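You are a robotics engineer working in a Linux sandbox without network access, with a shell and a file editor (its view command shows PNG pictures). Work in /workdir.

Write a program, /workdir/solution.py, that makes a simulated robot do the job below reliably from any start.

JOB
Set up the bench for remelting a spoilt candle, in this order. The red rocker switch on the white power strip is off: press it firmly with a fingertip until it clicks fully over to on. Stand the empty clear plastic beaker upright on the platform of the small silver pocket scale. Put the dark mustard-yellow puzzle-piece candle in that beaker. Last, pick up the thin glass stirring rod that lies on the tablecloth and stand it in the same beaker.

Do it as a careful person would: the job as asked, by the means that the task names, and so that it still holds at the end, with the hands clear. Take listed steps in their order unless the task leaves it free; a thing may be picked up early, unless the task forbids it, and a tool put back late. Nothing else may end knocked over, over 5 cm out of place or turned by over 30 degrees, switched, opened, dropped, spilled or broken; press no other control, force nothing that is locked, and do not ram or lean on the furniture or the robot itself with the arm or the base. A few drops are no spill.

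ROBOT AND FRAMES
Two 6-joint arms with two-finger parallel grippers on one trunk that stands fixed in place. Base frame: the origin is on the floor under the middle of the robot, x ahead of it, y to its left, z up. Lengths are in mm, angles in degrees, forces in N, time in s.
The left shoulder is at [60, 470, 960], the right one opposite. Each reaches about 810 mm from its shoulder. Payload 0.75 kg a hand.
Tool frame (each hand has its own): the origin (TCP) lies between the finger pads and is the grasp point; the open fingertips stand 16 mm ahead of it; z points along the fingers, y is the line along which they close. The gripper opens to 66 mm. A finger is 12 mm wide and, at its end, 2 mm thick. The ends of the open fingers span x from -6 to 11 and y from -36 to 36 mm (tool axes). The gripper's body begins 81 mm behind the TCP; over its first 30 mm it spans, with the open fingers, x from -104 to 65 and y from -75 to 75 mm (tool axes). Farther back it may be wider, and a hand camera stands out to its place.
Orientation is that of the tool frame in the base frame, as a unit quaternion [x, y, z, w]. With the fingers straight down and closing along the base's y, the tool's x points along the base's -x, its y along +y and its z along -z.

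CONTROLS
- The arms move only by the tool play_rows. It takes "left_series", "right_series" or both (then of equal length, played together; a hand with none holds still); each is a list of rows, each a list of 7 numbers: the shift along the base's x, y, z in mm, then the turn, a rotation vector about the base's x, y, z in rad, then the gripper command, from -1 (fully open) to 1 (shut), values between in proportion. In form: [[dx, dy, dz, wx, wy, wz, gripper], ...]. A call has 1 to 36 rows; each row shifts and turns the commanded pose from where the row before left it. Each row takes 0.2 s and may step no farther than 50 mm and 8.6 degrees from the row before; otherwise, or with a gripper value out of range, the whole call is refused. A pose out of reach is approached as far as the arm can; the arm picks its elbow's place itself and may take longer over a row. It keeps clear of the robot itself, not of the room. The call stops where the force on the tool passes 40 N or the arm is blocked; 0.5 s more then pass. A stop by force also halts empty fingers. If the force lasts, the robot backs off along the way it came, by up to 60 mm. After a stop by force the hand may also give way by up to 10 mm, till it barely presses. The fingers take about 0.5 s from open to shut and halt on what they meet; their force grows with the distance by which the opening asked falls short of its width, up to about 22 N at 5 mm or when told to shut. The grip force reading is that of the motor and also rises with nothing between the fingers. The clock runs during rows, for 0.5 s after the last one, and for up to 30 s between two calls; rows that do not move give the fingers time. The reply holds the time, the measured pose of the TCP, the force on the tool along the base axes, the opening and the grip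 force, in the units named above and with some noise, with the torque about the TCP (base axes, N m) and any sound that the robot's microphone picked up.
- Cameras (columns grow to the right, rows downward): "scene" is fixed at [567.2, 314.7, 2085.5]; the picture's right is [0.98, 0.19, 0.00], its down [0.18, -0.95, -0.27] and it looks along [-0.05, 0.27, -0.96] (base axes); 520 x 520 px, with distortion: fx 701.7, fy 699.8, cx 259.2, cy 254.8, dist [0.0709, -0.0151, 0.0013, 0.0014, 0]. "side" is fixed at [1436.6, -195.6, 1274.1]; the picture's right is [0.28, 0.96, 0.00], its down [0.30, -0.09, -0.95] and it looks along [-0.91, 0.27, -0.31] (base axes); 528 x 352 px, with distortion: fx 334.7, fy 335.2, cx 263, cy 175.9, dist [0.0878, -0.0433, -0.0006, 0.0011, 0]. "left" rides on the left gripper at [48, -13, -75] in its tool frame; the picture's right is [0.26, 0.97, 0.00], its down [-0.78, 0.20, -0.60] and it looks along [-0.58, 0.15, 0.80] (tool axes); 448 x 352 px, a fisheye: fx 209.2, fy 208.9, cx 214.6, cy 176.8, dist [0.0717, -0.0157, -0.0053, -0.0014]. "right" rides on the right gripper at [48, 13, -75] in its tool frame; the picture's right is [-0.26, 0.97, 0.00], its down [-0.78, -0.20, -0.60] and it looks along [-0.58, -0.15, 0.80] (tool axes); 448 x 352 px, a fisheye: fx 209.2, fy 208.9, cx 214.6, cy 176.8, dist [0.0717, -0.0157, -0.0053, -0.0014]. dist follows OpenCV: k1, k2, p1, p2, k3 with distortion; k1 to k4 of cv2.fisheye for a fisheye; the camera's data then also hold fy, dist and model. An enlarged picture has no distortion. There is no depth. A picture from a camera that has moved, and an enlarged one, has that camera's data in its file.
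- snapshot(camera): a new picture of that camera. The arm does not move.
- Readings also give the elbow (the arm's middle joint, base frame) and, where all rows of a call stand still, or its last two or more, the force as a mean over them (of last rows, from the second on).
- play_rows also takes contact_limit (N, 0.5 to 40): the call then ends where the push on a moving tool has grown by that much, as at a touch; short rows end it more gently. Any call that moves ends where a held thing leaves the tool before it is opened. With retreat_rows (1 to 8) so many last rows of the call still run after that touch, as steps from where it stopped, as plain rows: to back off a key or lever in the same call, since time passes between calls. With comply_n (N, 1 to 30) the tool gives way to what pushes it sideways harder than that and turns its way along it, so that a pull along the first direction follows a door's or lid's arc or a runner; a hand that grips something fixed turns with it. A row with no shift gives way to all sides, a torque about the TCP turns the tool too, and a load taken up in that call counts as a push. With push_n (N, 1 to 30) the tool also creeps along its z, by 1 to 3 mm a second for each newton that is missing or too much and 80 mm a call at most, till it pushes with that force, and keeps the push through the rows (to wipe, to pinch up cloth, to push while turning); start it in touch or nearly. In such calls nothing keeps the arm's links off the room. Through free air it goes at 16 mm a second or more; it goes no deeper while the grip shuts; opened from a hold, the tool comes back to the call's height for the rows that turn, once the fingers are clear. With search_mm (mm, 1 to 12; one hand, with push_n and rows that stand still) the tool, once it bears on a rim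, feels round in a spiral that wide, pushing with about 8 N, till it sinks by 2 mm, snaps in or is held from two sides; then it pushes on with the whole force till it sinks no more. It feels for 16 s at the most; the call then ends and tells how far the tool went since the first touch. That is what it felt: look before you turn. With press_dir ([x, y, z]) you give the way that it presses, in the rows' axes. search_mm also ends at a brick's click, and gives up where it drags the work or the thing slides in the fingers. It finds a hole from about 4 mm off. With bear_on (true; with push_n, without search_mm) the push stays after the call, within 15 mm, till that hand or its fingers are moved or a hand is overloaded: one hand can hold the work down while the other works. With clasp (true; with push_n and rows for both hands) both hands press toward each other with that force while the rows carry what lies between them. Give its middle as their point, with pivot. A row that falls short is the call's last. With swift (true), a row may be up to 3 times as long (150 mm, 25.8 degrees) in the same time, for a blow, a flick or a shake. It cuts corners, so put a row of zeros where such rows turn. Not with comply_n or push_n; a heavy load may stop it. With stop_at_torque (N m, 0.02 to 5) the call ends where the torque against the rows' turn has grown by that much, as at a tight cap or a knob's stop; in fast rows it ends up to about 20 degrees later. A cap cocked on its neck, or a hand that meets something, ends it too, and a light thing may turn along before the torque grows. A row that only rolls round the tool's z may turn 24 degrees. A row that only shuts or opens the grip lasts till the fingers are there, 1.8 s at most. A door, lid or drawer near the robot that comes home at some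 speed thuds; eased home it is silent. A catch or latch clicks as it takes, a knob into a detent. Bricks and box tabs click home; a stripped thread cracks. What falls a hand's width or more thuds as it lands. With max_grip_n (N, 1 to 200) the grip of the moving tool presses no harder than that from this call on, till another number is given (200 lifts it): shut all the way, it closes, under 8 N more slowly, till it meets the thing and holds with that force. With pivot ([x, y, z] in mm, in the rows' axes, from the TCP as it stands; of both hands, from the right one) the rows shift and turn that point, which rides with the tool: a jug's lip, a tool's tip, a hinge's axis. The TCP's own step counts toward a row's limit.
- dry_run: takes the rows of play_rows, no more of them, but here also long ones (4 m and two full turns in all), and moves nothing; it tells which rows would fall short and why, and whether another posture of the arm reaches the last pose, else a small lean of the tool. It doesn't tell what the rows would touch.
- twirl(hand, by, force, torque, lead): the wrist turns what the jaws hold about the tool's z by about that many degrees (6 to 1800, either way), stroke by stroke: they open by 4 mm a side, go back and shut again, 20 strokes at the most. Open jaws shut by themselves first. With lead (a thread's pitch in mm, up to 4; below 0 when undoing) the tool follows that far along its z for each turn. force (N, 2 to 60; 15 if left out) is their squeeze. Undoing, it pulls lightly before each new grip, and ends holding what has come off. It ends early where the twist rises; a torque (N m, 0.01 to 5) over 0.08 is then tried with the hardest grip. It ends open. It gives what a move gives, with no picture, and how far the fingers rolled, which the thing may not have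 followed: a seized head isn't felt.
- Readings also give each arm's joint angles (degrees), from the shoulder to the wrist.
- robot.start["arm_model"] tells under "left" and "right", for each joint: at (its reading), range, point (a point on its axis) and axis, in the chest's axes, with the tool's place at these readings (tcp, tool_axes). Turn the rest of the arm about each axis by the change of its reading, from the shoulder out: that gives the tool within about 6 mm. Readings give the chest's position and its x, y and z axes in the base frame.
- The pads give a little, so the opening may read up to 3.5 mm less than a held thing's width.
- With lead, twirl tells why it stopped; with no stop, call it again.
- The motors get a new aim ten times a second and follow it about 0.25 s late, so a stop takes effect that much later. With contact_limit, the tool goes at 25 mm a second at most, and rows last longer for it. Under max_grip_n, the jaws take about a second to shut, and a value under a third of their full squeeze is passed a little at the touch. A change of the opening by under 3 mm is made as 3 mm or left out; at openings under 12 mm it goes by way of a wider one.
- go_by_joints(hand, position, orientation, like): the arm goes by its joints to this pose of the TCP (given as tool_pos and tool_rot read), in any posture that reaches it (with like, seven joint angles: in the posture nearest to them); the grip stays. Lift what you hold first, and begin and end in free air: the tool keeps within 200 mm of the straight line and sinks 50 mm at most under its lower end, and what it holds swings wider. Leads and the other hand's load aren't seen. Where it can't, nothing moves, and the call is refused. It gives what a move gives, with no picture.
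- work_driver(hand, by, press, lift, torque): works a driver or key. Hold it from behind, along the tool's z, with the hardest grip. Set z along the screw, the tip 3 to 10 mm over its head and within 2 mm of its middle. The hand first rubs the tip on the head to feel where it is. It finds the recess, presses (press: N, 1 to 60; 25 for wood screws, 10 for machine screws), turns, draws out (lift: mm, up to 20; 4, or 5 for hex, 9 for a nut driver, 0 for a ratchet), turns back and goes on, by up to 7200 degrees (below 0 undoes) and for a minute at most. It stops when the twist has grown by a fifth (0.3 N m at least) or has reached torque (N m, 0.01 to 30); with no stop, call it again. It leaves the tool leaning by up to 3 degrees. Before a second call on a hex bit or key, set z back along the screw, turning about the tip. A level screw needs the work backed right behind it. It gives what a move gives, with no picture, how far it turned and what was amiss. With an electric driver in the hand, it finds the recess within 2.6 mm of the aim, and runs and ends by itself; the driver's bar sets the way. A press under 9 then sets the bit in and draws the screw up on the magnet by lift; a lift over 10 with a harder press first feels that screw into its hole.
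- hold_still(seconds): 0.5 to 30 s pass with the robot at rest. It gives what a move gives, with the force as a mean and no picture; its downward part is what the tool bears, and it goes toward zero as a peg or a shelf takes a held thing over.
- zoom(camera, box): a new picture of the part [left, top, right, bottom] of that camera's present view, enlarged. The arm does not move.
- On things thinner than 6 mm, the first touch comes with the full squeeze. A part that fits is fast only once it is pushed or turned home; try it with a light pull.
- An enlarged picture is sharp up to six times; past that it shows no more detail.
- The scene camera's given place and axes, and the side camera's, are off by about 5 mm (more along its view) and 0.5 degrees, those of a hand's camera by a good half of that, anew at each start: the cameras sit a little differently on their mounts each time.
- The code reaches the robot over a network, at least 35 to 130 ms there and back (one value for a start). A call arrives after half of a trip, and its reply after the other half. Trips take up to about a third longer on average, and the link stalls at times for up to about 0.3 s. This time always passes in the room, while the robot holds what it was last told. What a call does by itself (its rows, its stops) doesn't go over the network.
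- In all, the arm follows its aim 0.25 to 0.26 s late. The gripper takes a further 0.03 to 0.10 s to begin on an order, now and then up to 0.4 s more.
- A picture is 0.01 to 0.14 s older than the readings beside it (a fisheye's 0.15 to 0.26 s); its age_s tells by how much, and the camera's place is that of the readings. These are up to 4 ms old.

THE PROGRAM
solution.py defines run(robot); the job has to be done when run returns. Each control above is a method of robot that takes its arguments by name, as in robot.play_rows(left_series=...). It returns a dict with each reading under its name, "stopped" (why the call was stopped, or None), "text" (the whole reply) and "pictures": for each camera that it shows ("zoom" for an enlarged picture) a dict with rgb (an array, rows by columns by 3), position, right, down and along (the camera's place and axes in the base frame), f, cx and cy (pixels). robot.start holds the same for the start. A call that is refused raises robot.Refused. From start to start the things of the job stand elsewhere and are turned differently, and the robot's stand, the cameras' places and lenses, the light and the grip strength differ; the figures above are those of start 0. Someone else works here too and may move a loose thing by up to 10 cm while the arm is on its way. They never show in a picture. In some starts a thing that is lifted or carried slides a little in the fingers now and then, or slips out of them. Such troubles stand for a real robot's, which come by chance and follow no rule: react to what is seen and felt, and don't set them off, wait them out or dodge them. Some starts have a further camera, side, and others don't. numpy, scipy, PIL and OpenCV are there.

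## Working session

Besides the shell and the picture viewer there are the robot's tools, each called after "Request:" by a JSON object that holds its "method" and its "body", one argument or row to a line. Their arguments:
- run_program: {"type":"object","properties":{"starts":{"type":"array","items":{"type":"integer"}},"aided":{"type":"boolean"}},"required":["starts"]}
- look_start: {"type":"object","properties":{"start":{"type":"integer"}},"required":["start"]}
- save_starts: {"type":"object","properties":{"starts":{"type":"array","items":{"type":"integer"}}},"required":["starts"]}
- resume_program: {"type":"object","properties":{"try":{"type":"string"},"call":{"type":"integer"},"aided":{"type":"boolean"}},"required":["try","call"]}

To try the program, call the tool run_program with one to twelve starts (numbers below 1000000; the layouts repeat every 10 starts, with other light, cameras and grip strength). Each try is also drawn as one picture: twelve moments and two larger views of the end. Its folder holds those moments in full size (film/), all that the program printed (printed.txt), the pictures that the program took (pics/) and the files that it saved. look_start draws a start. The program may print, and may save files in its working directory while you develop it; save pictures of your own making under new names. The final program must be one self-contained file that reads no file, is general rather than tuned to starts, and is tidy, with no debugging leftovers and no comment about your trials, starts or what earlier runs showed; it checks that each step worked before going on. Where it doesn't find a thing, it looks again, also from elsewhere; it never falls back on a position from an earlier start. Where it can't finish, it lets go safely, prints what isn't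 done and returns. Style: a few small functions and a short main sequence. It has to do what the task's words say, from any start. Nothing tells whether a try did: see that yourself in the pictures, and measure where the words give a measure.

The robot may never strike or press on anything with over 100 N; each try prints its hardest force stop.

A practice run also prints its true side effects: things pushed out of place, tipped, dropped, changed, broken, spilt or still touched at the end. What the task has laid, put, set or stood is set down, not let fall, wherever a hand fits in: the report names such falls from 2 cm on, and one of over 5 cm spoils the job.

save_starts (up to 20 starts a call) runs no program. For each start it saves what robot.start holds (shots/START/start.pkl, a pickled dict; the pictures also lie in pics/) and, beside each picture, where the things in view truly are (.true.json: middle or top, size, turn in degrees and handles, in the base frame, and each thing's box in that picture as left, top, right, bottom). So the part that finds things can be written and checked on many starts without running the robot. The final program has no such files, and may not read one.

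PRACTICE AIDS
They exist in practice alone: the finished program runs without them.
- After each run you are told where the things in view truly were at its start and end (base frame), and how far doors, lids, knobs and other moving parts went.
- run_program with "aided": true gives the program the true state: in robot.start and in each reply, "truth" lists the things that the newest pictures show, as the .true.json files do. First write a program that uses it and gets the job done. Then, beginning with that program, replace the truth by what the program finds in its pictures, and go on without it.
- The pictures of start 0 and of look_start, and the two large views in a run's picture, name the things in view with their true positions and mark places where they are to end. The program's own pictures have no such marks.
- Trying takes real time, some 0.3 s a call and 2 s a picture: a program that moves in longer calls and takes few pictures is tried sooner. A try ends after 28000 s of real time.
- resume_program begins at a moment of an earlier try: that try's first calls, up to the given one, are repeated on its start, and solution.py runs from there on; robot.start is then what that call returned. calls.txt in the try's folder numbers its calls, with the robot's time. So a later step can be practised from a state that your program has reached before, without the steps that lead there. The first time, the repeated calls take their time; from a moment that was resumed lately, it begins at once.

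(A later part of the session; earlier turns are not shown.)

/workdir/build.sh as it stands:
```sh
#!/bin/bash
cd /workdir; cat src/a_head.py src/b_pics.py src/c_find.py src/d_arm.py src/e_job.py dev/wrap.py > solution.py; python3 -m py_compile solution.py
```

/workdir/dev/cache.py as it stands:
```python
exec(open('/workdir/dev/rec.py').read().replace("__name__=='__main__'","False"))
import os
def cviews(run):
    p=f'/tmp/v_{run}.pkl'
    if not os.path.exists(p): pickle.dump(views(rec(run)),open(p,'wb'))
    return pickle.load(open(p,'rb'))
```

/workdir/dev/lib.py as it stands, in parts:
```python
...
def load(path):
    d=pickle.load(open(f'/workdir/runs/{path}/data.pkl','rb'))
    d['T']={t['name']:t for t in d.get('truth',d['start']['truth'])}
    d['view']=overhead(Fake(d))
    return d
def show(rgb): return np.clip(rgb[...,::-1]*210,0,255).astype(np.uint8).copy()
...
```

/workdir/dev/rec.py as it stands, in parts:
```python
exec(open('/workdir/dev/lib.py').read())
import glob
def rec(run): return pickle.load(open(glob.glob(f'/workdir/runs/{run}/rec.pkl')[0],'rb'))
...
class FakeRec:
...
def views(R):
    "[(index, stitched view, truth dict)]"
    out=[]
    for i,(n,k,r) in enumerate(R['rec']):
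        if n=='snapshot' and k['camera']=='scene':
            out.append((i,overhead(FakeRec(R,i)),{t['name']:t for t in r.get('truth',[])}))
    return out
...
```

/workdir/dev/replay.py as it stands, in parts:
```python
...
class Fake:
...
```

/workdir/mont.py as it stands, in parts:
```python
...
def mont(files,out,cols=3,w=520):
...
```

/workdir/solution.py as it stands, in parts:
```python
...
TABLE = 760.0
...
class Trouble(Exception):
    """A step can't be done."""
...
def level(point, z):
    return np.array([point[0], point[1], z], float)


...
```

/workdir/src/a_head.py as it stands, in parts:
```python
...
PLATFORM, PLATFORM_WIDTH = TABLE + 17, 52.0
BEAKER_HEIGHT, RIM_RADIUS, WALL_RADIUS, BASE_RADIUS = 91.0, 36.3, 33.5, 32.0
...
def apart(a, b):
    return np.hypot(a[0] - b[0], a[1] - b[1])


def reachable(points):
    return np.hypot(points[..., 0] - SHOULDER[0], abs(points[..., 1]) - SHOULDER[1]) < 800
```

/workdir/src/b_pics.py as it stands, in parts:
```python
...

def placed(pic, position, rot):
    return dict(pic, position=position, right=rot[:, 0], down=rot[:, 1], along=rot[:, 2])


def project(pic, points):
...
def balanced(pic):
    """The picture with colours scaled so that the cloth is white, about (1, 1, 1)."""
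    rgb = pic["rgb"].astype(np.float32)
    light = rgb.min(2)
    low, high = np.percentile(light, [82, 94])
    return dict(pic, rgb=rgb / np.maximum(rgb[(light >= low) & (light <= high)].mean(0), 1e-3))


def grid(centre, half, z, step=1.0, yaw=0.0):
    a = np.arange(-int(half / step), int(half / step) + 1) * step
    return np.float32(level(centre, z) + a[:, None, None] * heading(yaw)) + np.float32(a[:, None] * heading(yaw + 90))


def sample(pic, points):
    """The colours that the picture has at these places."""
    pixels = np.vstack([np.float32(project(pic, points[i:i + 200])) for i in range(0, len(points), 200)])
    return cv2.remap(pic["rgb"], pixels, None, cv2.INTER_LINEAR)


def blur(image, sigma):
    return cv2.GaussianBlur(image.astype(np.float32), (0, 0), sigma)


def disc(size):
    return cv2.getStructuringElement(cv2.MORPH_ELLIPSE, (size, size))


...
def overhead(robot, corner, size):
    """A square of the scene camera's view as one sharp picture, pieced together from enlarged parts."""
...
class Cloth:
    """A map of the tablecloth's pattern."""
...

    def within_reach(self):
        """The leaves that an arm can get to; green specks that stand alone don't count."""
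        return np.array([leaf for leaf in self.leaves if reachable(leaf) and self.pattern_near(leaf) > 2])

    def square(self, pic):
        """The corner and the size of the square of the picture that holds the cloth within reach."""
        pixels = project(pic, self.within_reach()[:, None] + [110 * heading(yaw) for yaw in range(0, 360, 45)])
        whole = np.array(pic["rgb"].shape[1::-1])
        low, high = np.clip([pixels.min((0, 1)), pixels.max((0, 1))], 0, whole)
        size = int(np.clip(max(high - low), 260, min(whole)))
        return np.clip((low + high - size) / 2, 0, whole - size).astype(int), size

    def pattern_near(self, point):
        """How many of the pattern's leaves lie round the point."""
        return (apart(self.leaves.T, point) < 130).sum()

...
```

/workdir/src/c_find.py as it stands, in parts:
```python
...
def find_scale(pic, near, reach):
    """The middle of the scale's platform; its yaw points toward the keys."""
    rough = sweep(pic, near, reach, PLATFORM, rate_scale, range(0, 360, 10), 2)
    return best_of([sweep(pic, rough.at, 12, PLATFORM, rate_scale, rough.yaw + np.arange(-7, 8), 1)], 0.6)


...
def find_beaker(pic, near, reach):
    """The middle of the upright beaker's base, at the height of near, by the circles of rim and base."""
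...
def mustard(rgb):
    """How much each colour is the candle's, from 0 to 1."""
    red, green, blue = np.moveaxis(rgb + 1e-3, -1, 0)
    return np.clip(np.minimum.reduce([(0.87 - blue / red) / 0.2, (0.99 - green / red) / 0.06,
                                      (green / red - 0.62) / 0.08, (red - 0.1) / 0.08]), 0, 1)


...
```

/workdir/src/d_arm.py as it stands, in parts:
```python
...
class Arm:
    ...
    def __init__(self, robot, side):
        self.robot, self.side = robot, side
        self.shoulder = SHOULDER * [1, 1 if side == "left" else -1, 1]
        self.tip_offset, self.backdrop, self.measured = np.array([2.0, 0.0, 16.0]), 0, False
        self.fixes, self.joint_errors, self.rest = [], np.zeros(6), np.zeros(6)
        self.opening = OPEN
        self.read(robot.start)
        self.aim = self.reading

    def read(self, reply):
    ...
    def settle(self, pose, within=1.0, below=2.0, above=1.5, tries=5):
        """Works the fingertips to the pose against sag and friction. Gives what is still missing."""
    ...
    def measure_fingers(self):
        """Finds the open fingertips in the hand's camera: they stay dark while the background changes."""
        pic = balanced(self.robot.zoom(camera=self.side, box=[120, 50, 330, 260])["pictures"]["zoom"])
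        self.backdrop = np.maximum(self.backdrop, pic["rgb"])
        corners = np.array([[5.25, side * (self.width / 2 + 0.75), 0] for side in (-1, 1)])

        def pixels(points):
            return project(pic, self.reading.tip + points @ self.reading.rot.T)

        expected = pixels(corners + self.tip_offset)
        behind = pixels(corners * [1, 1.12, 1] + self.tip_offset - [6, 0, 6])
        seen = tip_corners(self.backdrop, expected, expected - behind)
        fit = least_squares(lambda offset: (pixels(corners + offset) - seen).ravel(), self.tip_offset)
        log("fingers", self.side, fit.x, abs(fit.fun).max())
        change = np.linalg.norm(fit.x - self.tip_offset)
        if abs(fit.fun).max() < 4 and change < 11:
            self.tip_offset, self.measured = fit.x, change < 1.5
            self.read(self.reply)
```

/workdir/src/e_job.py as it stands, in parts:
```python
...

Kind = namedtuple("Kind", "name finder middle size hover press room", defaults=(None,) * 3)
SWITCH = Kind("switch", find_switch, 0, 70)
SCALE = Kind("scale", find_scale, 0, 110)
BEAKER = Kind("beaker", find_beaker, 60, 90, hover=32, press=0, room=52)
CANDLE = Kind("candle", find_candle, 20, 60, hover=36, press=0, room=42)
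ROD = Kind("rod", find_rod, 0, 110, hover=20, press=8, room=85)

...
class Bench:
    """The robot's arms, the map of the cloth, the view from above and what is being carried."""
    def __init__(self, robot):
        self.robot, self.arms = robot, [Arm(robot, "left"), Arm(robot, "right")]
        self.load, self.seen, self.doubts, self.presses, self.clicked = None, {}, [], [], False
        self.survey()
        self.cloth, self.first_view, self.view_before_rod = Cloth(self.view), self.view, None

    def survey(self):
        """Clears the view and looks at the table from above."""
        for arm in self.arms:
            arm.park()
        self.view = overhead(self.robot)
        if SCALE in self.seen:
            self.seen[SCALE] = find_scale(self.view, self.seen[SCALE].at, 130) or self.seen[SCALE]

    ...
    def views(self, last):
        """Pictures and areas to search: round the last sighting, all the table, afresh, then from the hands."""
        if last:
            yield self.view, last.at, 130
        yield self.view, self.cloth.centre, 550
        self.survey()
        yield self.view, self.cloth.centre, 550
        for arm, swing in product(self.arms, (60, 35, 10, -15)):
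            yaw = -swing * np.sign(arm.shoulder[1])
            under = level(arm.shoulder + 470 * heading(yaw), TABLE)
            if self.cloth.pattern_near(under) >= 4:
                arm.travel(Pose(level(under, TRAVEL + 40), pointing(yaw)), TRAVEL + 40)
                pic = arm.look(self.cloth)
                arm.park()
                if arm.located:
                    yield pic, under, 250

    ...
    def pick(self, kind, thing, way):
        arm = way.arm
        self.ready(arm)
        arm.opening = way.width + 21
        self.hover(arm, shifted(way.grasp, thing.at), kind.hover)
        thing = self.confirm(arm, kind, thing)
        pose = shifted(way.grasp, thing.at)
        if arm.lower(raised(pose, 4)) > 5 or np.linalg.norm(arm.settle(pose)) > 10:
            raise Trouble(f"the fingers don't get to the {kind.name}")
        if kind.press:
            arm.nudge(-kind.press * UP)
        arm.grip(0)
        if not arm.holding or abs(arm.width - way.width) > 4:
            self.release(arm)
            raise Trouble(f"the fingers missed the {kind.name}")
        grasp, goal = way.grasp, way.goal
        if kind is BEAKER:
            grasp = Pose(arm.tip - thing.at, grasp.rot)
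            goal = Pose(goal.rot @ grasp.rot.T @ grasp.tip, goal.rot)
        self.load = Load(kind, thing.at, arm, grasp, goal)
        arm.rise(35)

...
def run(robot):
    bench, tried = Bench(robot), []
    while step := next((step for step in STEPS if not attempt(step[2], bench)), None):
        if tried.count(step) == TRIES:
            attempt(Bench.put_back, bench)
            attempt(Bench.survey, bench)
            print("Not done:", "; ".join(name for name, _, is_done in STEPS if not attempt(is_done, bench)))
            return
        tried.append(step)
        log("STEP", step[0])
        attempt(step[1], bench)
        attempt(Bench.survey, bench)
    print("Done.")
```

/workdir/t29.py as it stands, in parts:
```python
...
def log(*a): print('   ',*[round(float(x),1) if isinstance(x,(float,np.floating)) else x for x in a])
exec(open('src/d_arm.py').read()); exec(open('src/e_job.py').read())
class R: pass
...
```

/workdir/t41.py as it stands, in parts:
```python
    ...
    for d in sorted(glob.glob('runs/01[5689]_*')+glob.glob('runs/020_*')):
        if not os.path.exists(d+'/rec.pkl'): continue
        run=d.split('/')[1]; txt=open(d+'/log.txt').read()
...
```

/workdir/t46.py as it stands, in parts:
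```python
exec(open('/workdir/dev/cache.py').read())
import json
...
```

View /workdir/pics/a.png

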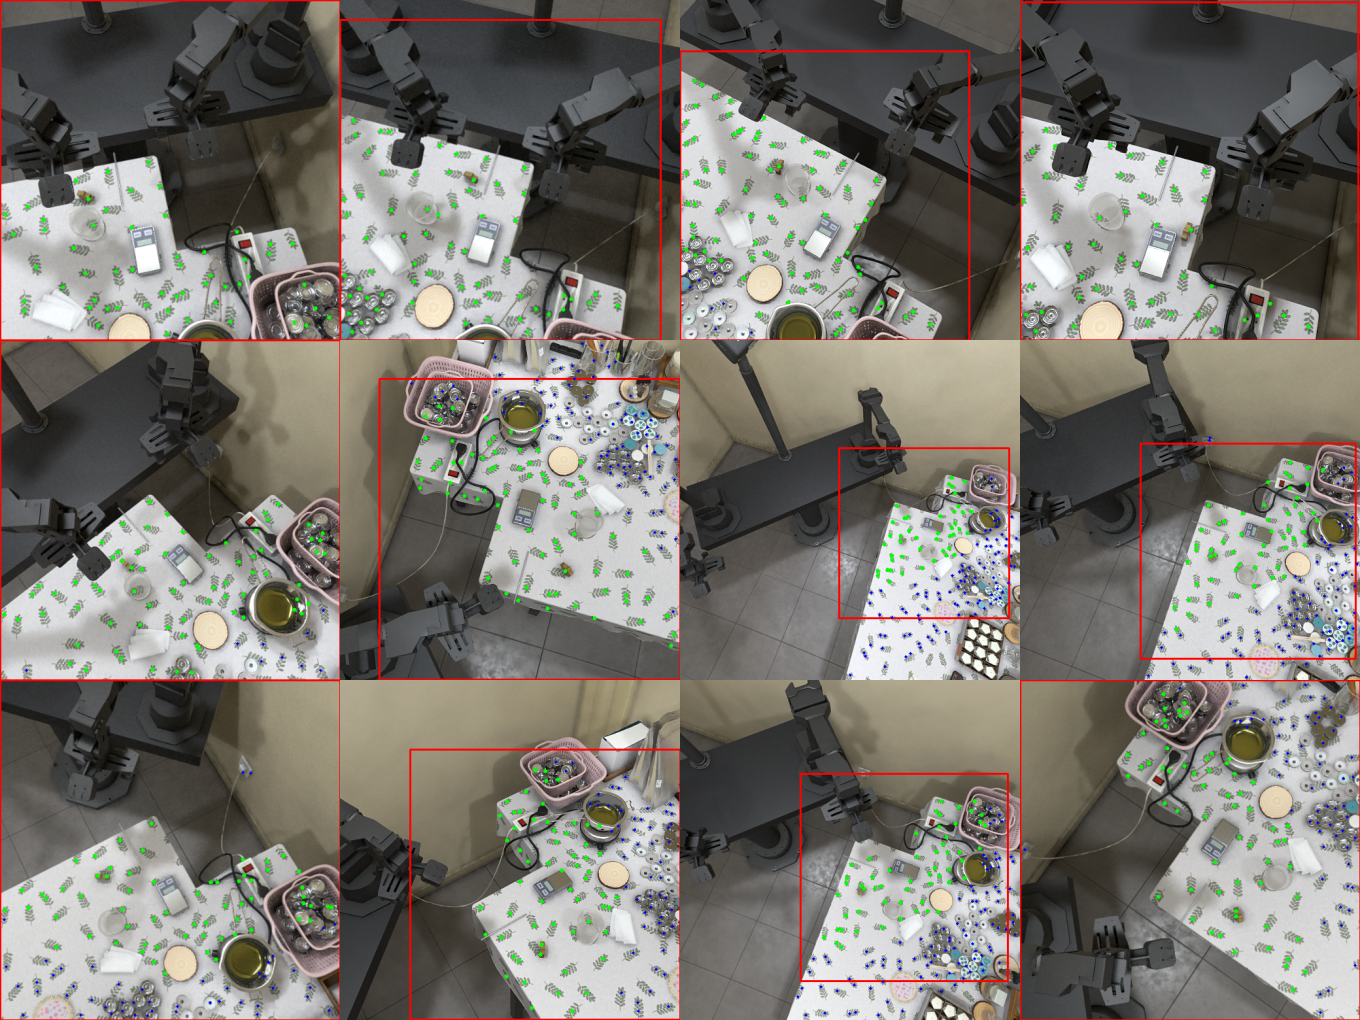

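```bash
cd /workdir && python3 - <<'EOF'
p='src/b_pics.py'; s=open(p).read()
s=s.replace('''
    def within_reach(self):
        """The leaves that an arm can get to; green specks that stand alone don't count."""
        return np.array([leaf for leaf in self.leaves if reachable(leaf) and self.pattern_near(leaf) > 2])
''','''        self.in_reach = np.array([leaf for leaf in self.leaves if reachable(leaf) and self.pattern_near(leaf) > 2])
        if len(self.in_reach) < 10:
            raise Trouble("the tablecloth is not to be seen")

    def circle(self):
        """The middle and the radius of a circle that holds the cloth within reach."""
        centre, radius = cv2.minEnclosingCircle(self.in_reach[:, :2].copy())
        return level(centre, TABLE), radius + 50
''')
s=s.replace("project(pic, self.within_reach()[:, None]","project(pic, self.in_reach[:, None]")
open(p,'w').write(s)
p='src/e_job.py'; s=open(p).read()
s=s.replace('''[], [], False
        self.survey()
''','''[], [], False
        scene = balanced(robot.start["pictures"]["scene"])
        self.square = Cloth(scene).square(scene)
        self.survey()
''')
s=s.replace("overhead(self.robot)","overhead(self.robot, *self.square)")
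s=s.replace("yield self.view, self.cloth.centre, 550","yield self.view, *self.cloth.circle()")
s=s.replace('''    bench, tried = Bench(robot), []
    while''','''    try:
        bench, tried = Bench(robot), []
    except (Trouble, robot.Refused) as trouble:
        print("Nothing is done:", trouble)
        return
    while''')
s=s.replace('''"name finder middle size hover press room", defaults=(None,) * 3)''','''"name finder middle size hover leeway press room", defaults=(None,) * 4)''')
s=s.replace("hover=32, press=0","hover=32, leeway=1, press=0").replace("hover=36, press=0","hover=36, leeway=1, press=0").replace("hover=20, press=8","hover=20, leeway=4, press=8")
s=s.replace("np.linalg.norm(arm.settle(pose)) > 10","np.linalg.norm(arm.settle(pose, kind.leeway)) > 10")
open(p,'w').write(s)
p='src/d_arm.py'; s=open(p).read()
s=s.replace("np.array([2.0, 0.0, 16.0])","np.array([2.5, 0.0, 18.0])").replace("change < 11","change < 18")
open(p,'w').write(s)
p='dev/rec.py'; s=open(p).read()
s=s.replace("out.append((i,overhead(FakeRec(R,i)),","b0,b8=R['rec'][i+1][1]['box'],R['rec'][i+9][1]['box']\n            out.append((i,overhead(FakeRec(R,i),np.array(b0[:2]),b8[2]-b0[0]),")
open(p,'w').write(s)
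p='dev/lib.py'; s=open(p).read()
s=s.replace("overhead(Fake(d))","overhead(Fake(d),np.zeros(2,int),520)")
open(p,'w').write(s)
EOF
grep -n "fingers " runs/022_start89/log.txt | head -8; ./build.sh; time python3 t29.py 0 | cut -c1-150 | head -30; python3 dev/replay.py 021_start62 solution.py 2>&1 | head -20
```

```text
6:fingers left [-8.7 -3.3 44.6] 8.16
9:fingers left [-2.8  0.3 27.2] 0.42
12:fingers left [-4.2  0.2 27. ] 0.42
15:fingers left [-3.4  0.4 27.2] 0.44
18:fingers left [-4.  -0.1 27.7] 0.24
21:fingers left [-2.4  0.4 27.1] 0.39
23:TROUBLE the left camera doesn't make out the fingers and the cloth
28:fingers left [-3.4  0.1 27.4] 0.31
20
    way beaker 15.5 8.1 left [21.3 35.  -7. ] [-7.4 33.1 74.8] goal [-4.5 33.6 74.8] giver 12.5 left taker 2.6 left
        0.0 s
    way candle 3.3 18.3 left [-82.  20.   4.] [ 1.3 -3.9 22. ] goal [ 9.6  2.8 62. ] giver 3.0 left taker 18.3 left
        0.2 s
    way rod 2.9 -7.9 left [ 44.5 -10.    0. ] [27.8 27.3  0.4] goal [ 10.8 -12.8 124.3] giver 2.8 left taker -10.3 left
        0.2 s
21
    way beaker 9.0 7.4 left [-69.8  35.    7. ] [-29.7 -16.4  74.8] goal [-20.4 -27.1  74.8] giver 0.1 right taker 5.3 left
        0.0 s
    way candle 13.1 28.6 left [-118.   35.    8.] [-2.3 -7.6 22. ] goal [ 8.4 -8.6 69. ] giver 0.1 right taker 28.6 left
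        0.2 s
    way rod 3.6 -6.9 right [  0.5 -10.    0. ] [39.   0.3  0.4] goal [ -5.9 -10.1 124.3] giver 3.5 right taker -10.4 left
        0.2 s
22
    way beaker 9.9 8.8 right [20.6 35.  -7. ] [-7.  33.1 74.8] goal [-25.6  22.2  74.8] giver 0.3 right taker 5.4 left
        0.0 s
    way candle 4.6 28.7 left [-176.   25.    0.] [-5.1 -0.4 22. ] goal [ 8.5 -8.5 69. ] giver 0.8 left taker 28.7 left
        0.2 s
    way rod 3.6 -7.0 right [  0. -10.   0.] [39.   0.   0.4] goal [ -5.9 -10.1 124.3] giver 3.6 right taker -10.4 left
        0.2 s
23
    way beaker 6.5 7.8 right [40.8 30.   7. ] [ 25.2 -22.5  74. ] goal [ 19.1 -27.9  74. ] giver 0.4 right taker 6.4 left
        0.0 s
    way candle 1.4 33.9 right [-74.  35.   0.] [ 2.1 -7.4 22. ] goal [ 8.9  9.5 72. ] giver 0.7 right taker 33.0 left
        0.2 s
    way rod 3.5 -7.0 right [  0.5 -10.    0. ] [39.   0.3  0.4] goal [ -5.8 -10.3 124.3] giver 3.4 right taker -10.3 left
        0.2 s
24
    way beaker 7.4 8.9 right [49.9 30.   7. ] [ 28.5 -18.2  74. ] goal [ 20.  -27.2  74. ] giver 0.1 right taker 4.4 left
rec 88
imports 177
peak 407 at ('STEP', 'switch on the power strip')
diverged (26, 'snapshot', 'play_rows')
end 407
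         546247 function calls (545455 primitive calls) in 2.924 seconds

   Ordered by: cumulative time
   List reduced from 437 to 75 due to restriction <'<string>'>
   List reduced from 75 to 16 due to restriction <16>

   ncalls  tottime  percall  cumtime  percall filename:lineno(function)
        1    0.000    0.000    2.924    2.924 <string>:1127(run)
        1    0.001    0.001    1.844    1.844 <string>:710(__init__)
        1    0.000    0.000    1.295    1.295 <string>:718(survey)
        1    0.212    0.212    1.290    1.290 <string>:130(overhead)
        2    0.000    0.000    1.080    0.540 <string>:1118(attempt)
        1    0.000    0.000    1.076    1.076 <string>:904(press_switch)
        4    0.001    0.000    0.961    0.240 <string>:651(look)
        4    0.051    0.013    0.892    0.223 <string>:232(locate)
real	1m21.983s
user	1m26.794s
sys	0m0.733s
```

Request:
{"method": "run_program", "body": {
  "starts": [80,89,1010,1040,1100,186],
  "aided": true
}}

```text
start 80: the program ran to its end; ended at 291 s after 284 calls; force stops 0; side effects: none; picture: runs/026_start80/film.png
truly, at the start (base frame, mm): power strip switch middle [464.0, 836.0, 790.0], turned to -12.0 degrees (shut -12.0, open 12.0); plastic beaker middle [734.0, 498.0, 805.0], turned -144.0 degrees; scale platform top [625.0, 653.0, 777.0], turned -45.0 degrees; puzzle piece candle middle [616.0, 418.0, 782.0], turned 100.0 degrees; glass stirring rod middle [491.0, 463.0, 762.0], turned -45.0 degrees; wax beaker top [734.0, 498.0, 764.0], turned -144.0 degrees
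truly, at the end (base frame, mm): power strip switch middle [464.0, 836.0, 790.0], turned to 12.0 degrees (shut -12.0, open 12.0); plastic beaker middle [626.0, 659.0, 822.0], turned -137.0 degrees; scale platform top [625.0, 653.0, 777.0], turned -45.0 degrees; puzzle piece candle middle [629.0, 665.0, 804.0], turned -166.0 degrees; glass stirring rod middle [640.0, 674.0, 850.0], turned -47.0 degrees; wax beaker top [626.0, 659.0, 781.0], turned -137.0 degrees
truly, parts that move: power strip switch turns from -12 (shut) to 12 (open) degrees: -12 at the start, -12 to 12 on the way, 12 at the end; scale power key slides from 0 (shut) to 2 (open) mm: -0 at the start, -0 to -0 on the way, -0 at the end; tare key slides from 0 (shut) to 2 (open) mm: -0 at the start, -0 to -0 on the way, -0 at the end; heat dial turns from 0 (shut) to 180 (open) degrees: 0 at the start, 0 to 0 on the way, 0 at the end
the candle is not to be seen
the candle is not to be seen
the candle is not to be seen
Done.

start 89: the program ran to its end; ended at 246 s after 226 calls; force stops 0; side effects: none; picture: runs/026_start89/film.png
truly, at the start (base frame, mm): power strip switch middle [569.0, 413.0, 790.0], turned to -12.0 degrees (shut -12.0, open 12.0); plastic beaker middle [451.0, -29.0, 805.0], turned -170.0 degrees; scale platform top [554.0, 170.0, 777.0], turned -90.0 degrees; puzzle piece candle middle [379.0, 196.0, 782.0], turned -137.0 degrees; glass stirring rod middle [325.0, 130.0, 762.0], turned -90.0 degrees; wax beaker top [451.0, -29.0, 764.0], turned -170.0 degrees; tare key middle [490.0, 156.0, 775.0], slid to -0.0 (shut 0.0, open 2.0); scale power key middle [490.0, 184.0, 775.0], slid to -0.0 (shut 0.0, open 2.0); pocket scale middle [530.0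, 170.0, 768.0], turned -90.0 degrees; hot plate cord middle [588.0, 357.0, 749.0]; paper tissue middle [623.0, -37.0, 762.0], its own corners [[645.0, 8.0, 760.0], [641.0, 9.0, 761.0], [640.0, 9.0, 761.0], [644.0, 7.0, 762.0]], 29% lying open; paper tissue middle [624.0, -52.0, 765.0], its own corners [[638.0, -4.0, 762.0], [634.0, -3.0, 762.0], [634.0, -4.0, 763.0], [638.0, -5.0, 764.0]], 28% lying open; power strip middle [613.0, 413.0, 774.0], turned -90.0 degrees; paper tissue middle [631.0, -63.0, 767.0], its own corners [[635.0, -14.0, 766.0], [631.0, -14.0, 766.0], [631.0, -14.0, 767.0], [635.0, -14.0, 767.0]], 29% lying open; hot plate plug middle [650.0, 413.0, 790.0], turned -90.0 degrees
truly, at the end (base frame, mm): power strip switch middle [569.0, 413.0, 790.0], turned to 12.0 degrees (shut -12.0, open 12.0); plastic beaker middle [554.0, 170.0, 822.0], turned -136.0 degrees; scale platform top [554.0, 170.0, 777.0], turned -90.0 degrees; puzzle piece candle middle [557.0, 166.0, 803.0], turned 147.0 degrees; glass stirring rod middle [537.0, 176.0, 848.0], turned -124.0 degrees; wax beaker top [554.0, 170.0, 781.0], turned -136.0 degrees
truly, parts that move: power strip switch turns from -12 (shut) to 12 (open) degrees: -12 at the start, -12 to 12 on the way, 12 at the end; tare key slides from 0 (shut) to 2 (open) mm: -0 at the start, -0 to -0 on the way, -0 at the end; scale power key slides from 0 (shut) to 2 (open) mm: -0 at the start, -0 to -0 on the way, -0 at the end; heat dial turns from 0 (shut) to 180 (open) degrees: 0 at the start, 0 to 0 on the way, 0 at the end
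the beaker is no longer seen where it was
the left arm was stopped (stopped in row 5 (left hand): the held thing left the tool; the commanded pose is now the measured one)
Done.

start 1010: the program ran to its end; ended at 279 s after 324 calls; force stops 0; side effects: none; picture: runs/026_start1010/film.png
truly, at the start (base frame, mm): power strip switch middle [464.0, 836.0, 790.0], turned to -12.0 degrees (shut -12.0, open 12.0); plastic beaker middle [734.0, 498.0, 805.0], turned -144.0 degrees; scale platform top [625.0, 653.0, 777.0], turned -45.0 degrees; puzzle piece candle middle [616.0, 418.0, 782.0], turned 100.0 degrees; glass stirring rod middle [491.0, 463.0, 762.0], turned -45.0 degrees; wax beaker top [734.0, 498.0, 764.0], turned -144.0 degrees
truly, at the end (base frame, mm): power strip switch middle [464.0, 836.0, 790.0], turned to 12.0 degrees (shut -12.0, open 12.0); plastic beaker middle [632.0, 651.0, 822.0], turned -163.0 degrees; scale platform top [625.0, 653.0, 777.0], turned -45.0 degrees; puzzle piece candle middle [638.0, 654.0, 803.0], turned -167.0 degrees; glass stirring rod middle [491.0, 463.0, 762.0], turned -45.0 degrees; wax beaker top [632.0, 651.0, 781.0], turned -163.0 degrees
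truly, parts that move: power strip switch turns from -12 (shut) to 12 (open) degrees: -12 at the start, -12 to 12 on the way, 12 at the end; tare key slides from 0 (shut) to 2 (open) mm: -0 at the start, -0 to -0 on the way, -0 at the end; scale power key slides from 0 (shut) to 2 (open) mm: -0 at the start, -0 to -0 on the way, -0 at the end; heat dial turns from 0 (shut) to 180 (open) degrees: 0 at the start, 0 to 0 on the way, 0 at the end
the candle is not to be seen
the candle is not to be seen
the candle is not to be seen
the candle is not to be seen
the candle is not to be seen
Not done: put the candle in the beaker; stand the rod in the beaker

start 1040: the program ran to its end; ended at 203 s after 190 calls; force stops 0; side effects: none; picture: runs/026_start1040/film.png
truly, at the start (base frame, mm): power strip switch middle [463.0, 836.0, 790.0], turned to -12.0 degrees (shut -12.0, open 12.0); plastic beaker middle [734.0, 498.0, 805.0], turned -144.0 degrees; scale platform top [625.0, 654.0, 777.0], turned -45.0 degrees; puzzle piece candle middle [616.0, 418.0, 782.0], turned 100.0 degrees; glass stirring rod middle [491.0, 463.0, 762.0], turned -45.0 degrees; wax beaker top [734.0, 498.0, 764.0], turned -144.0 degrees; scale power key middle [570.0, 618.0, 775.0], slid to -0.0 (shut 0.0, open 2.0); tare key middle [589.0, 598.0, 775.0], slid to -0.0 (shut 0.0, open 2.0)
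truly, at the end (base frame, mm): power strip switch middle [464.0, 836.0, 790.0], turned to 12.0 degrees (shut -12.0, open 12.0); plastic beaker middle [628.0, 646.0, 822.0], turned -127.0 degrees; scale platform top [625.0, 654.0, 777.0], turned -45.0 degrees; puzzle piece candle middle [633.0, 647.0, 803.0], turned -158.0 degrees; glass stirring rod middle [638.0, 663.0, 849.0], turned -38.0 degrees; wax beaker top [628.0, 646.0, 781.0], turned -127.0 degrees
truly, parts that move: power strip switch turns from -12 (shut) to 12 (open) degrees: -12 at the start, -12 to 12 on the way, 12 at the end; scale power key slides from 0 (shut) to 2 (open) mm: -0 at the start, -0 to -0 on the way, -0 at the end; tare key slides from 0 (shut) to 2 (open) mm: -0 at the start, -0 to -0 on the way, -0 at the end; heat dial turns from 0 (shut) to 180 (open) degrees: 0 at the start, 0 to 0 on the way, 0 at the end
Done.

start 1100: the program ran to its end; ended at 194 s after 185 calls; force stops 0; side effects: none; picture: runs/026_start1100/film.png
truly, at the start (base frame, mm): power strip switch middle [464.0, 836.0, 790.0], turned to -12.0 degrees (shut -12.0, open 12.0); plastic beaker middle [734.0, 498.0, 805.0], turned -144.0 degrees; scale platform top [625.0, 653.0, 777.0], turned -45.0 degrees; puzzle piece candle middle [616.0, 418.0, 782.0], turned 100.0 degrees; glass stirring rod middle [491.0, 463.0, 762.0], turned -45.0 degrees; wax beaker top [734.0, 498.0, 764.0], turned -144.0 degrees; scale power key middle [570.0, 618.0, 775.0], slid to -0.0 (shut 0.0, open 2.0); tare key middle [590.0, 598.0, 775.0], slid to -0.0 (shut 0.0, open 2.0)
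truly, at the end (base frame, mm): power strip switch middle [464.0, 836.0, 790.0], turned to 12.0 degrees (shut -12.0, open 12.0); plastic beaker middle [630.0, 644.0, 822.0], turned -104.0 degrees; scale platform top [625.0, 653.0, 777.0], turned -45.0 degrees; puzzle piece candle middle [635.0, 644.0, 804.0], turned -163.0 degrees; glass stirring rod middle [645.0, 654.0, 849.0], turned -40.0 degrees; wax beaker top [630.0, 644.0, 781.0], turned -104.0 degrees
truly, parts that move: power strip switch turns from -12 (shut) to 12 (open) degrees: -12 at the start, -12 to 12 on the way, 12 at the end; scale power key slides from 0 (shut) to 2 (open) mm: -0 at the start, -0 to -0 on the way, -0 at the end; tare key slides from 0 (shut) to 2 (open) mm: -0 at the start, -0 to -0 on the way, -0 at the end; heat dial turns from 0 (shut) to 180 (open) degrees: 0 at the start, 0 to 0 on the way, 0 at the end
Done.

start 186: the program ran to its end; ended at 213 s after 211 calls; force stops 0; side effects: none; picture: runs/026_start186/film.png
truly, at the start (base frame, mm): power strip switch middle [569.0, 413.0, 790.0], turned to -12.0 degrees (shut -12.0, open 12.0); plastic beaker middle [429.0, 30.0, 805.0], turned -148.0 degrees; scale platform top [554.0, 170.0, 777.0], turned -90.0 degrees; puzzle piece candle middle [407.0, -51.0, 782.0], turned -165.0 degrees; glass stirring rod middle [325.0, 130.0, 762.0], turned -90.0 degrees; wax beaker top [429.0, 30.0, 764.0], turned -148.0 degrees; tare key middle [490.0, 156.0, 775.0], slid to -0.0 (shut 0.0, open 2.0); scale power key middle [490.0, 184.0, 775.0], slid to -0.0 (shut 0.0, open 2.0); paper tissue middle [624.0, -52.0, 765.0], its own corners [[638.0, -4.0, 762.0], [634.0, -4.0, 762.0], [634.0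, -4.0, 763.0], [638.0, -5.0, 764.0]], 28% lying open; paper tissue middle [623.0, -37.0, 762.0], its own corners [[645.0, 8.0, 760.0], [641.0, 9.0, 761.0], [640.0, 9.0, 761.0], [644.0, 7.0, 762.0]], 29% lying open; paper tissue middle [631.0, -64.0, 767.0], its own corners [[635.0, -14.0, 766.0], [631.0, -14.0, 766.0], [631.0, -14.0, 767.0], [635.0, -15.0, 767.0]], 29% lying open; pocket scale middle [530.0, 170.0, 768.0], turned -90.0 degrees
truly, at the end (base frame, mm): power strip switch middle [569.0, 412.0, 790.0], turned to 12.0 degrees (shut -12.0, open 12.0); plastic beaker middle [558.0, 168.0, 822.0], turned -128.0 degrees; scale platform top [554.0, 170.0, 777.0], turned -90.0 degrees; puzzle piece candle middle [555.0, 170.0, 803.0], turned 150.0 degrees; glass stirring rod middle [577.0, 167.0, 849.0], turned -77.0 degrees; wax beaker top [558.0, 168.0, 781.0], turned -128.0 degrees
truly, parts that move: power strip switch turns from -12 (shut) to 12 (open) degrees: -12 at the start, -12 to 12 on the way, 12 at the end; tare key slides from 0 (shut) to 2 (open) mm: -0 at the start, -0 to -0 on the way, -0 at the end; scale power key slides from 0 (shut) to 2 (open) mm: -0 at the start, -0 to -0 on the way, -0 at the end; heat dial turns from 0 (shut) to 180 (open) degrees: 0 at the start, 0 to 0 on the way, 0 at the end
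the beaker is no longer seen where it was
Done.
```

```bash
cd /workdir && for r in 026_start80 026_start1010 026_start1040 026_start1100; do echo $r; grep -E "^(patch|on scale|find)" runs/$r/log.txt | cut -c1-110 | sed 's/, dtype=float32//; s/Thing(at=array//; s/, fallen=False//' | uniq | grep -v "on scale" | awk '{printf "%s | ", substr($0,1,70)} END {print ""}'; done
cat > t47.py <<'EOF'
exec(open('/workdir/dev/cache.py').read())
ims=[]
for run in ['026_start80','026_start1010','026_start1040','026_start1100']:
    V=cviews(run); cl=Cloth(V[0][1]); sc=find_scale(V[0][1],*cl.circle()); print(run,len(V))
    for k in (0,3,4):
        im=top(V[k][1],sc.at,70,799,150); ims.append(im)
    rgb=sample(V[3][1],grid(sc.at,70,799,70/150))[::-1,::-1]
    ims.append(np.repeat(np.uint8(255*mustard(rgb))[...,None],3,2))
mont(ims,'pics/a.png',4,300)
EOF
python3 t47.py
```

```text
026_start80
find switch ([464.2, 836.4, 793. ]), yaw=47.290611267089844, score=0.6 | find scale ([628.6, 655.6, 777. ]), yaw=225, score=0.9397944211959839, | find beaker ([737.5, 502. , 760. ]), yaw=0, score=0.33524773) | patch 0 False | patch 0 False | find candle ([621.4, 415.1, 760. ]), yaw=100, score=0.971921) | patch 249 [ 1.2 14.2 22. ] | patch 249 [ 1.2 14.2 22. ] | find candle None | patch 234 [ 1.8 15.2 22. ] | patch 234 [ 1.8 15.2 22. ] | find candle None | patch 247 [ 1.6 14.8 22. ] | patch 247 [ 1.6 14.8 22. ] | find candle None | patch 253 [ 1.1 14.1 22. ] | patch 253 [ 1.1 14.1 22. ] | find rod ([494.9, 463.3, 762.5]), yaw=46.0, score=0.9607663154602051,  | patch 295 [ 0.4 14.6 22. ] | patch 295 [ 0.4 14.6 22. ] | 
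026_start1010
find switch ([465.5, 827.6, 793. ]), yaw=48.36646270751953, score=0.62 | find scale ([627.6, 644.9, 777. ]), yaw=224, score=0.9247312545776367, | find beaker ([735., 491., 760.]), yaw=0, score=0.34854826) | patch 0 False | patch 0 False | patch 0 False | find candle ([616.1, 406.9, 760. ]), yaw=100, score=0.97613996) | patch 116 [15.7 17.3 22. ] | patch 116 [15.7 17.3 22. ] | find candle None | patch 117 [16.  17.6 22. ] | patch 117 [16.  17.6 22. ] | find candle None | patch 108 [16.5 18.2 22. ] | patch 108 [16.5 18.2 22. ] | find candle None | patch 113 [16.8 17.4 22. ] | patch 113 [16.8 17.4 22. ] | find candle None | patch 114 [16.2 17.5 22. ] | patch 114 [16.2 17.5 22. ] | find candle None | patch 108 [16.5 17.2 22. ] | patch 108 [16.5 17.2 22. ] | patch 117 [16.  18.6 22. ] | patch 117 [16.  18.6 22. ] | 
026_start1040
find switch ([454.5, 857. , 793. ]), yaw=45.0, score=0.625975523045055 | find scale ([619.2, 673.9, 777. ]), yaw=226, score=0.9116135835647583, | find beaker ([729.5, 516.5, 760. ]), yaw=0, score=0.3390593) | patch 0 False | patch 0 False | find candle ([612.1, 431.6, 760. ]), yaw=100, score=1.0180079) | patch 974 [ 5.3  3.4 22. ] | patch 974 [ 5.3  3.4 22. ] | find rod ([485.7, 481. , 762.5]), yaw=45.0, score=1.0268279314041138,  | patch 903 [ 7.   2.9 22. ] | patch 903 [ 7.   2.9 22. ] | 
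026_start1100
find switch ([459.5, 832. , 793. ]), yaw=45.0, score=0.642385189305400 | find scale ([621.5, 651.8, 777. ]), yaw=225, score=0.9304919242858887, | find beaker ([730.5, 497.5, 760. ]), yaw=0, score=0.34743038) | patch 0 False | patch 0 False | find candle ([614. , 412.2, 760. ]), yaw=100, score=1.0072964) | patch 885 [ 5.7  2.5 22. ] | patch 885 [ 5.7  2.5 22. ] | find rod ([488.9, 461.7, 762.5]), yaw=45.5, score=1.0168898105621338,  | patch 812 [ 6.2  0.1 22. ] | patch 812 [ 6.2  0.1 22. ] | 
026_start80 11
026_start1010 16
026_start1040 5
026_start1100 5
```

View /workdir/pics/a.png

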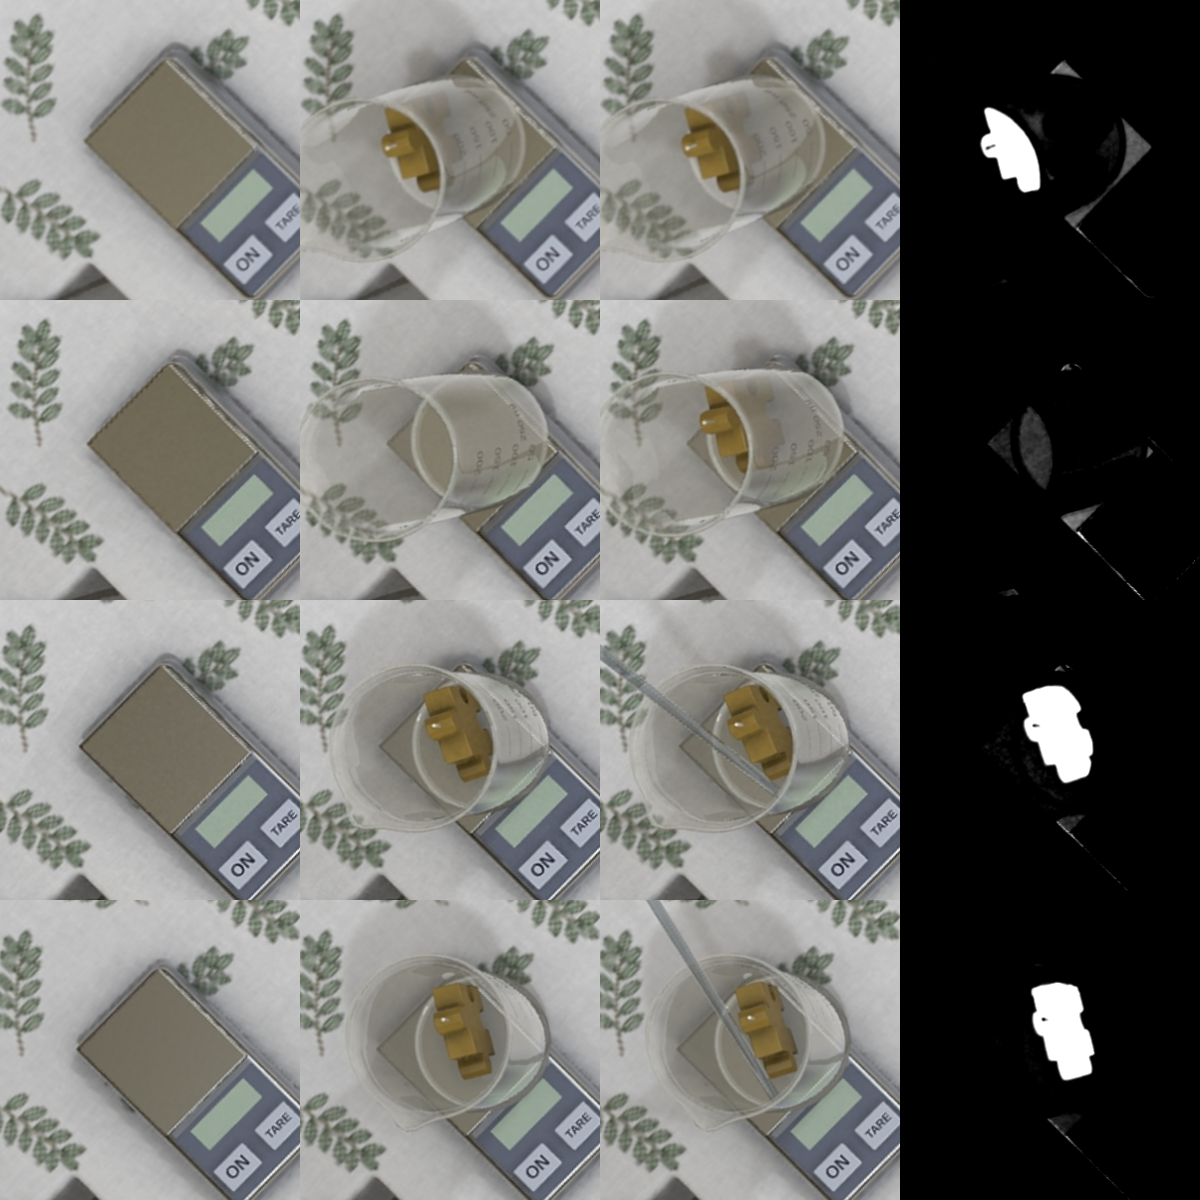

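```bash
cd /workdir && cat > t48.py <<'EOF'
exec(open('/workdir/dev/cache.py').read())
import os
out={}
if os.path.exists('/tmp/patches.pkl'): out=pickle.load(open('/tmp/patches.pkl','rb'))
for d in sorted(glob.glob('runs/0[12]*_start*')):
    run=d.split('/')[1]
    if int(run[:3])<15 or run in out or not os.path.exists(d+'/rec.pkl'): continue
    try:
        V=views(rec(run)); cl=Cloth(V[0][1]); sc=find_scale(V[0][1],*cl.circle())
    except Exception as e: print(run,e); continue
    items=[]
    for k,(i,v,T) in enumerate(V):
        if not T or 'plastic beaker' not in T or abs(T['plastic beaker']['centre'][2]-822)>2: continue
        b=find_beaker(dict(v,rgb=v['rgb']-V[0][1]['rgb']+1),sc.at,50)
        if b is None: print(run,k,'no beaker'); continue
        c=T.get('puzzle piece candle'); rel=None if c is None else np.subtract(c['centre'],T['plastic beaker']['centre'])
        P=grid(b.at,45,PLATFORM+22)
        items.append(dict(k=k,at=b.at,eye=np.array(v['position']),now=sample(v,P),before=sample(V[0][1],P),rel=rel,c=c,score=b.score))
    out[run]=items
pickle.dump(out,open('/tmp/patches.pkl','wb'))
print(len(out),sum(map(len,out.values())))
print(sorted((round(np.degrees(np.arctan2(apart(it[0]['eye'],it[0]['at']),it[0]['eye'][2]-800))),r) for r,it in out.items() if it)[-22:])
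EOF
time python3 t48.py
```

```text
51 212
[(13, '021_start78'), (13, '022_start83'), (14, '016_start35'), (14, '019_start52'), (14, '019_start57'), (14, '022_start81'), (14, '026_start186'), (15, '015_start0'), (15, '018_start43'), (15, '026_start1100'), (16, '016_start33'), (16, '019_start50'), (16, '020_start50'), (16, '022_start87'), (17, '015_start6'), (19, '018_start41'), (19, '026_start1040'), (24, '021_start70'), (26, '015_start5'), (27, '026_start80'), (28, '018_start40'), (28, '026_start1010')]
Still running in the background as job /tmp/bash_jobs.1000/4f9819454b4a (pid 31040).
```

```bash
cd /workdir && cat > t49.py <<'EOF'
exec(open('/workdir/dev/cache.py').read())
D=pickle.load(open('/tmp/patches.pkl','rb')); ims=[]
def gain(it):
    P=grid(it['at'],45,PLATFORM+22); eye=it['eye']
    at_rim=P+(eye-P)*(PLATFORM+BEAKER_HEIGHT-P[...,2:])/(eye[2]-P[...,2:])
    behind=np.hypot(*np.moveaxis(at_rim-it['at'],2,0)[:2])>RIM_RADIUS-5
    now,before=(blur(v[...,0]-v[...,2],1) for v in (it['now'],it['before']))
    return behind,now,before
for run in ['026_start1010','026_start80','018_start40','015_start5','021_start70','018_start41']:
    L=D[run]; e=[it for it in L if it['rel'] is not None and np.hypot(*it['rel'][:2])>40][-1]; f=[it for it in L if it['rel'] is not None and np.hypot(*it['rel'][:2])<30][0]
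    for it in (e,f):
        behind,now,before=gain(it)
        g=now-np.where(behind,0.3,0.8)*before
        ims+= [show(it['now']),cv2.applyColorMap(np.uint8(np.clip(g/0.2,0,1)*255),cv2.COLORMAP_JET)]
        ims[-1][cv2.morphologyEx(np.uint8(behind),cv2.MORPH_GRADIENT,disc(2))>0]=0
mont(ims,'pics/a.png',8,170)
EOF
python3 t49.py
```

```text
(no output)
```

View /workdir/pics/a.png

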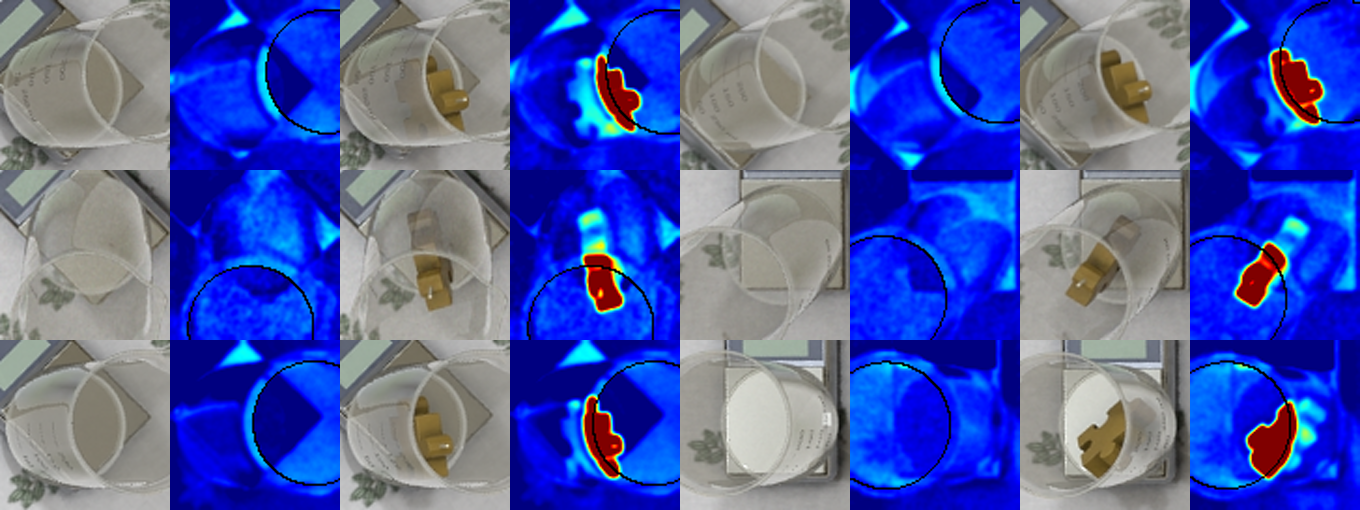

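```bash
cd /workdir && cat > t49.py <<'EOF'
exec(open('/workdir/dev/cache.py').read())
D=pickle.load(open('/tmp/patches.pkl','rb')); ims=[]
def jet(g): return cv2.applyColorMap(np.uint8(np.clip(g/0.2,0,1)*255),cv2.COLORMAP_JET)
def back(it,to):
    d=(it['at']-to['at'])[:2]
    return cv2.warpAffine(it['now'],np.float32([[1,0,d[1]],[0,1,d[0]]]),(91,91),borderMode=cv2.BORDER_REPLICATE)
for run in ['026_start1010','026_start80','018_start40','015_start5','021_start70','018_start41','026_start1040','015_start6']:
    L=D[run]; e=[it for it in L if it['rel'] is not None and np.hypot(*it['rel'][:2])>40][-1]; f=[it for it in L if it['rel'] is not None and np.hypot(*it['rel'][:2])<30][0]
    print(run,e['at']-f['at'])
    d=blur(f['now']-back(e,f),1)
    r=lambda v: blur(v[...,2],1)/blur(v[...,0],1)
    ims+= [show(f['now']),jet(d[...,0]-d[...,2]),jet(-d[...,2]),jet(r(back(e,f))-r(f['now']))]
mont(ims,'pics/a.png',8,170)
EOF
python3 t49.py
```

```text
026_start1010 [-3. -2.  0.]
026_start80 [-1. -1.  0.]
018_start40 [0. 0. 0.]
015_start5 [0. 0. 0.]
021_start70 [-1.  1.  0.]
018_start41 [ 1. -1.  0.]
026_start1040 [0. 0. 0.]
015_start6 [0. 0. 0.]
```

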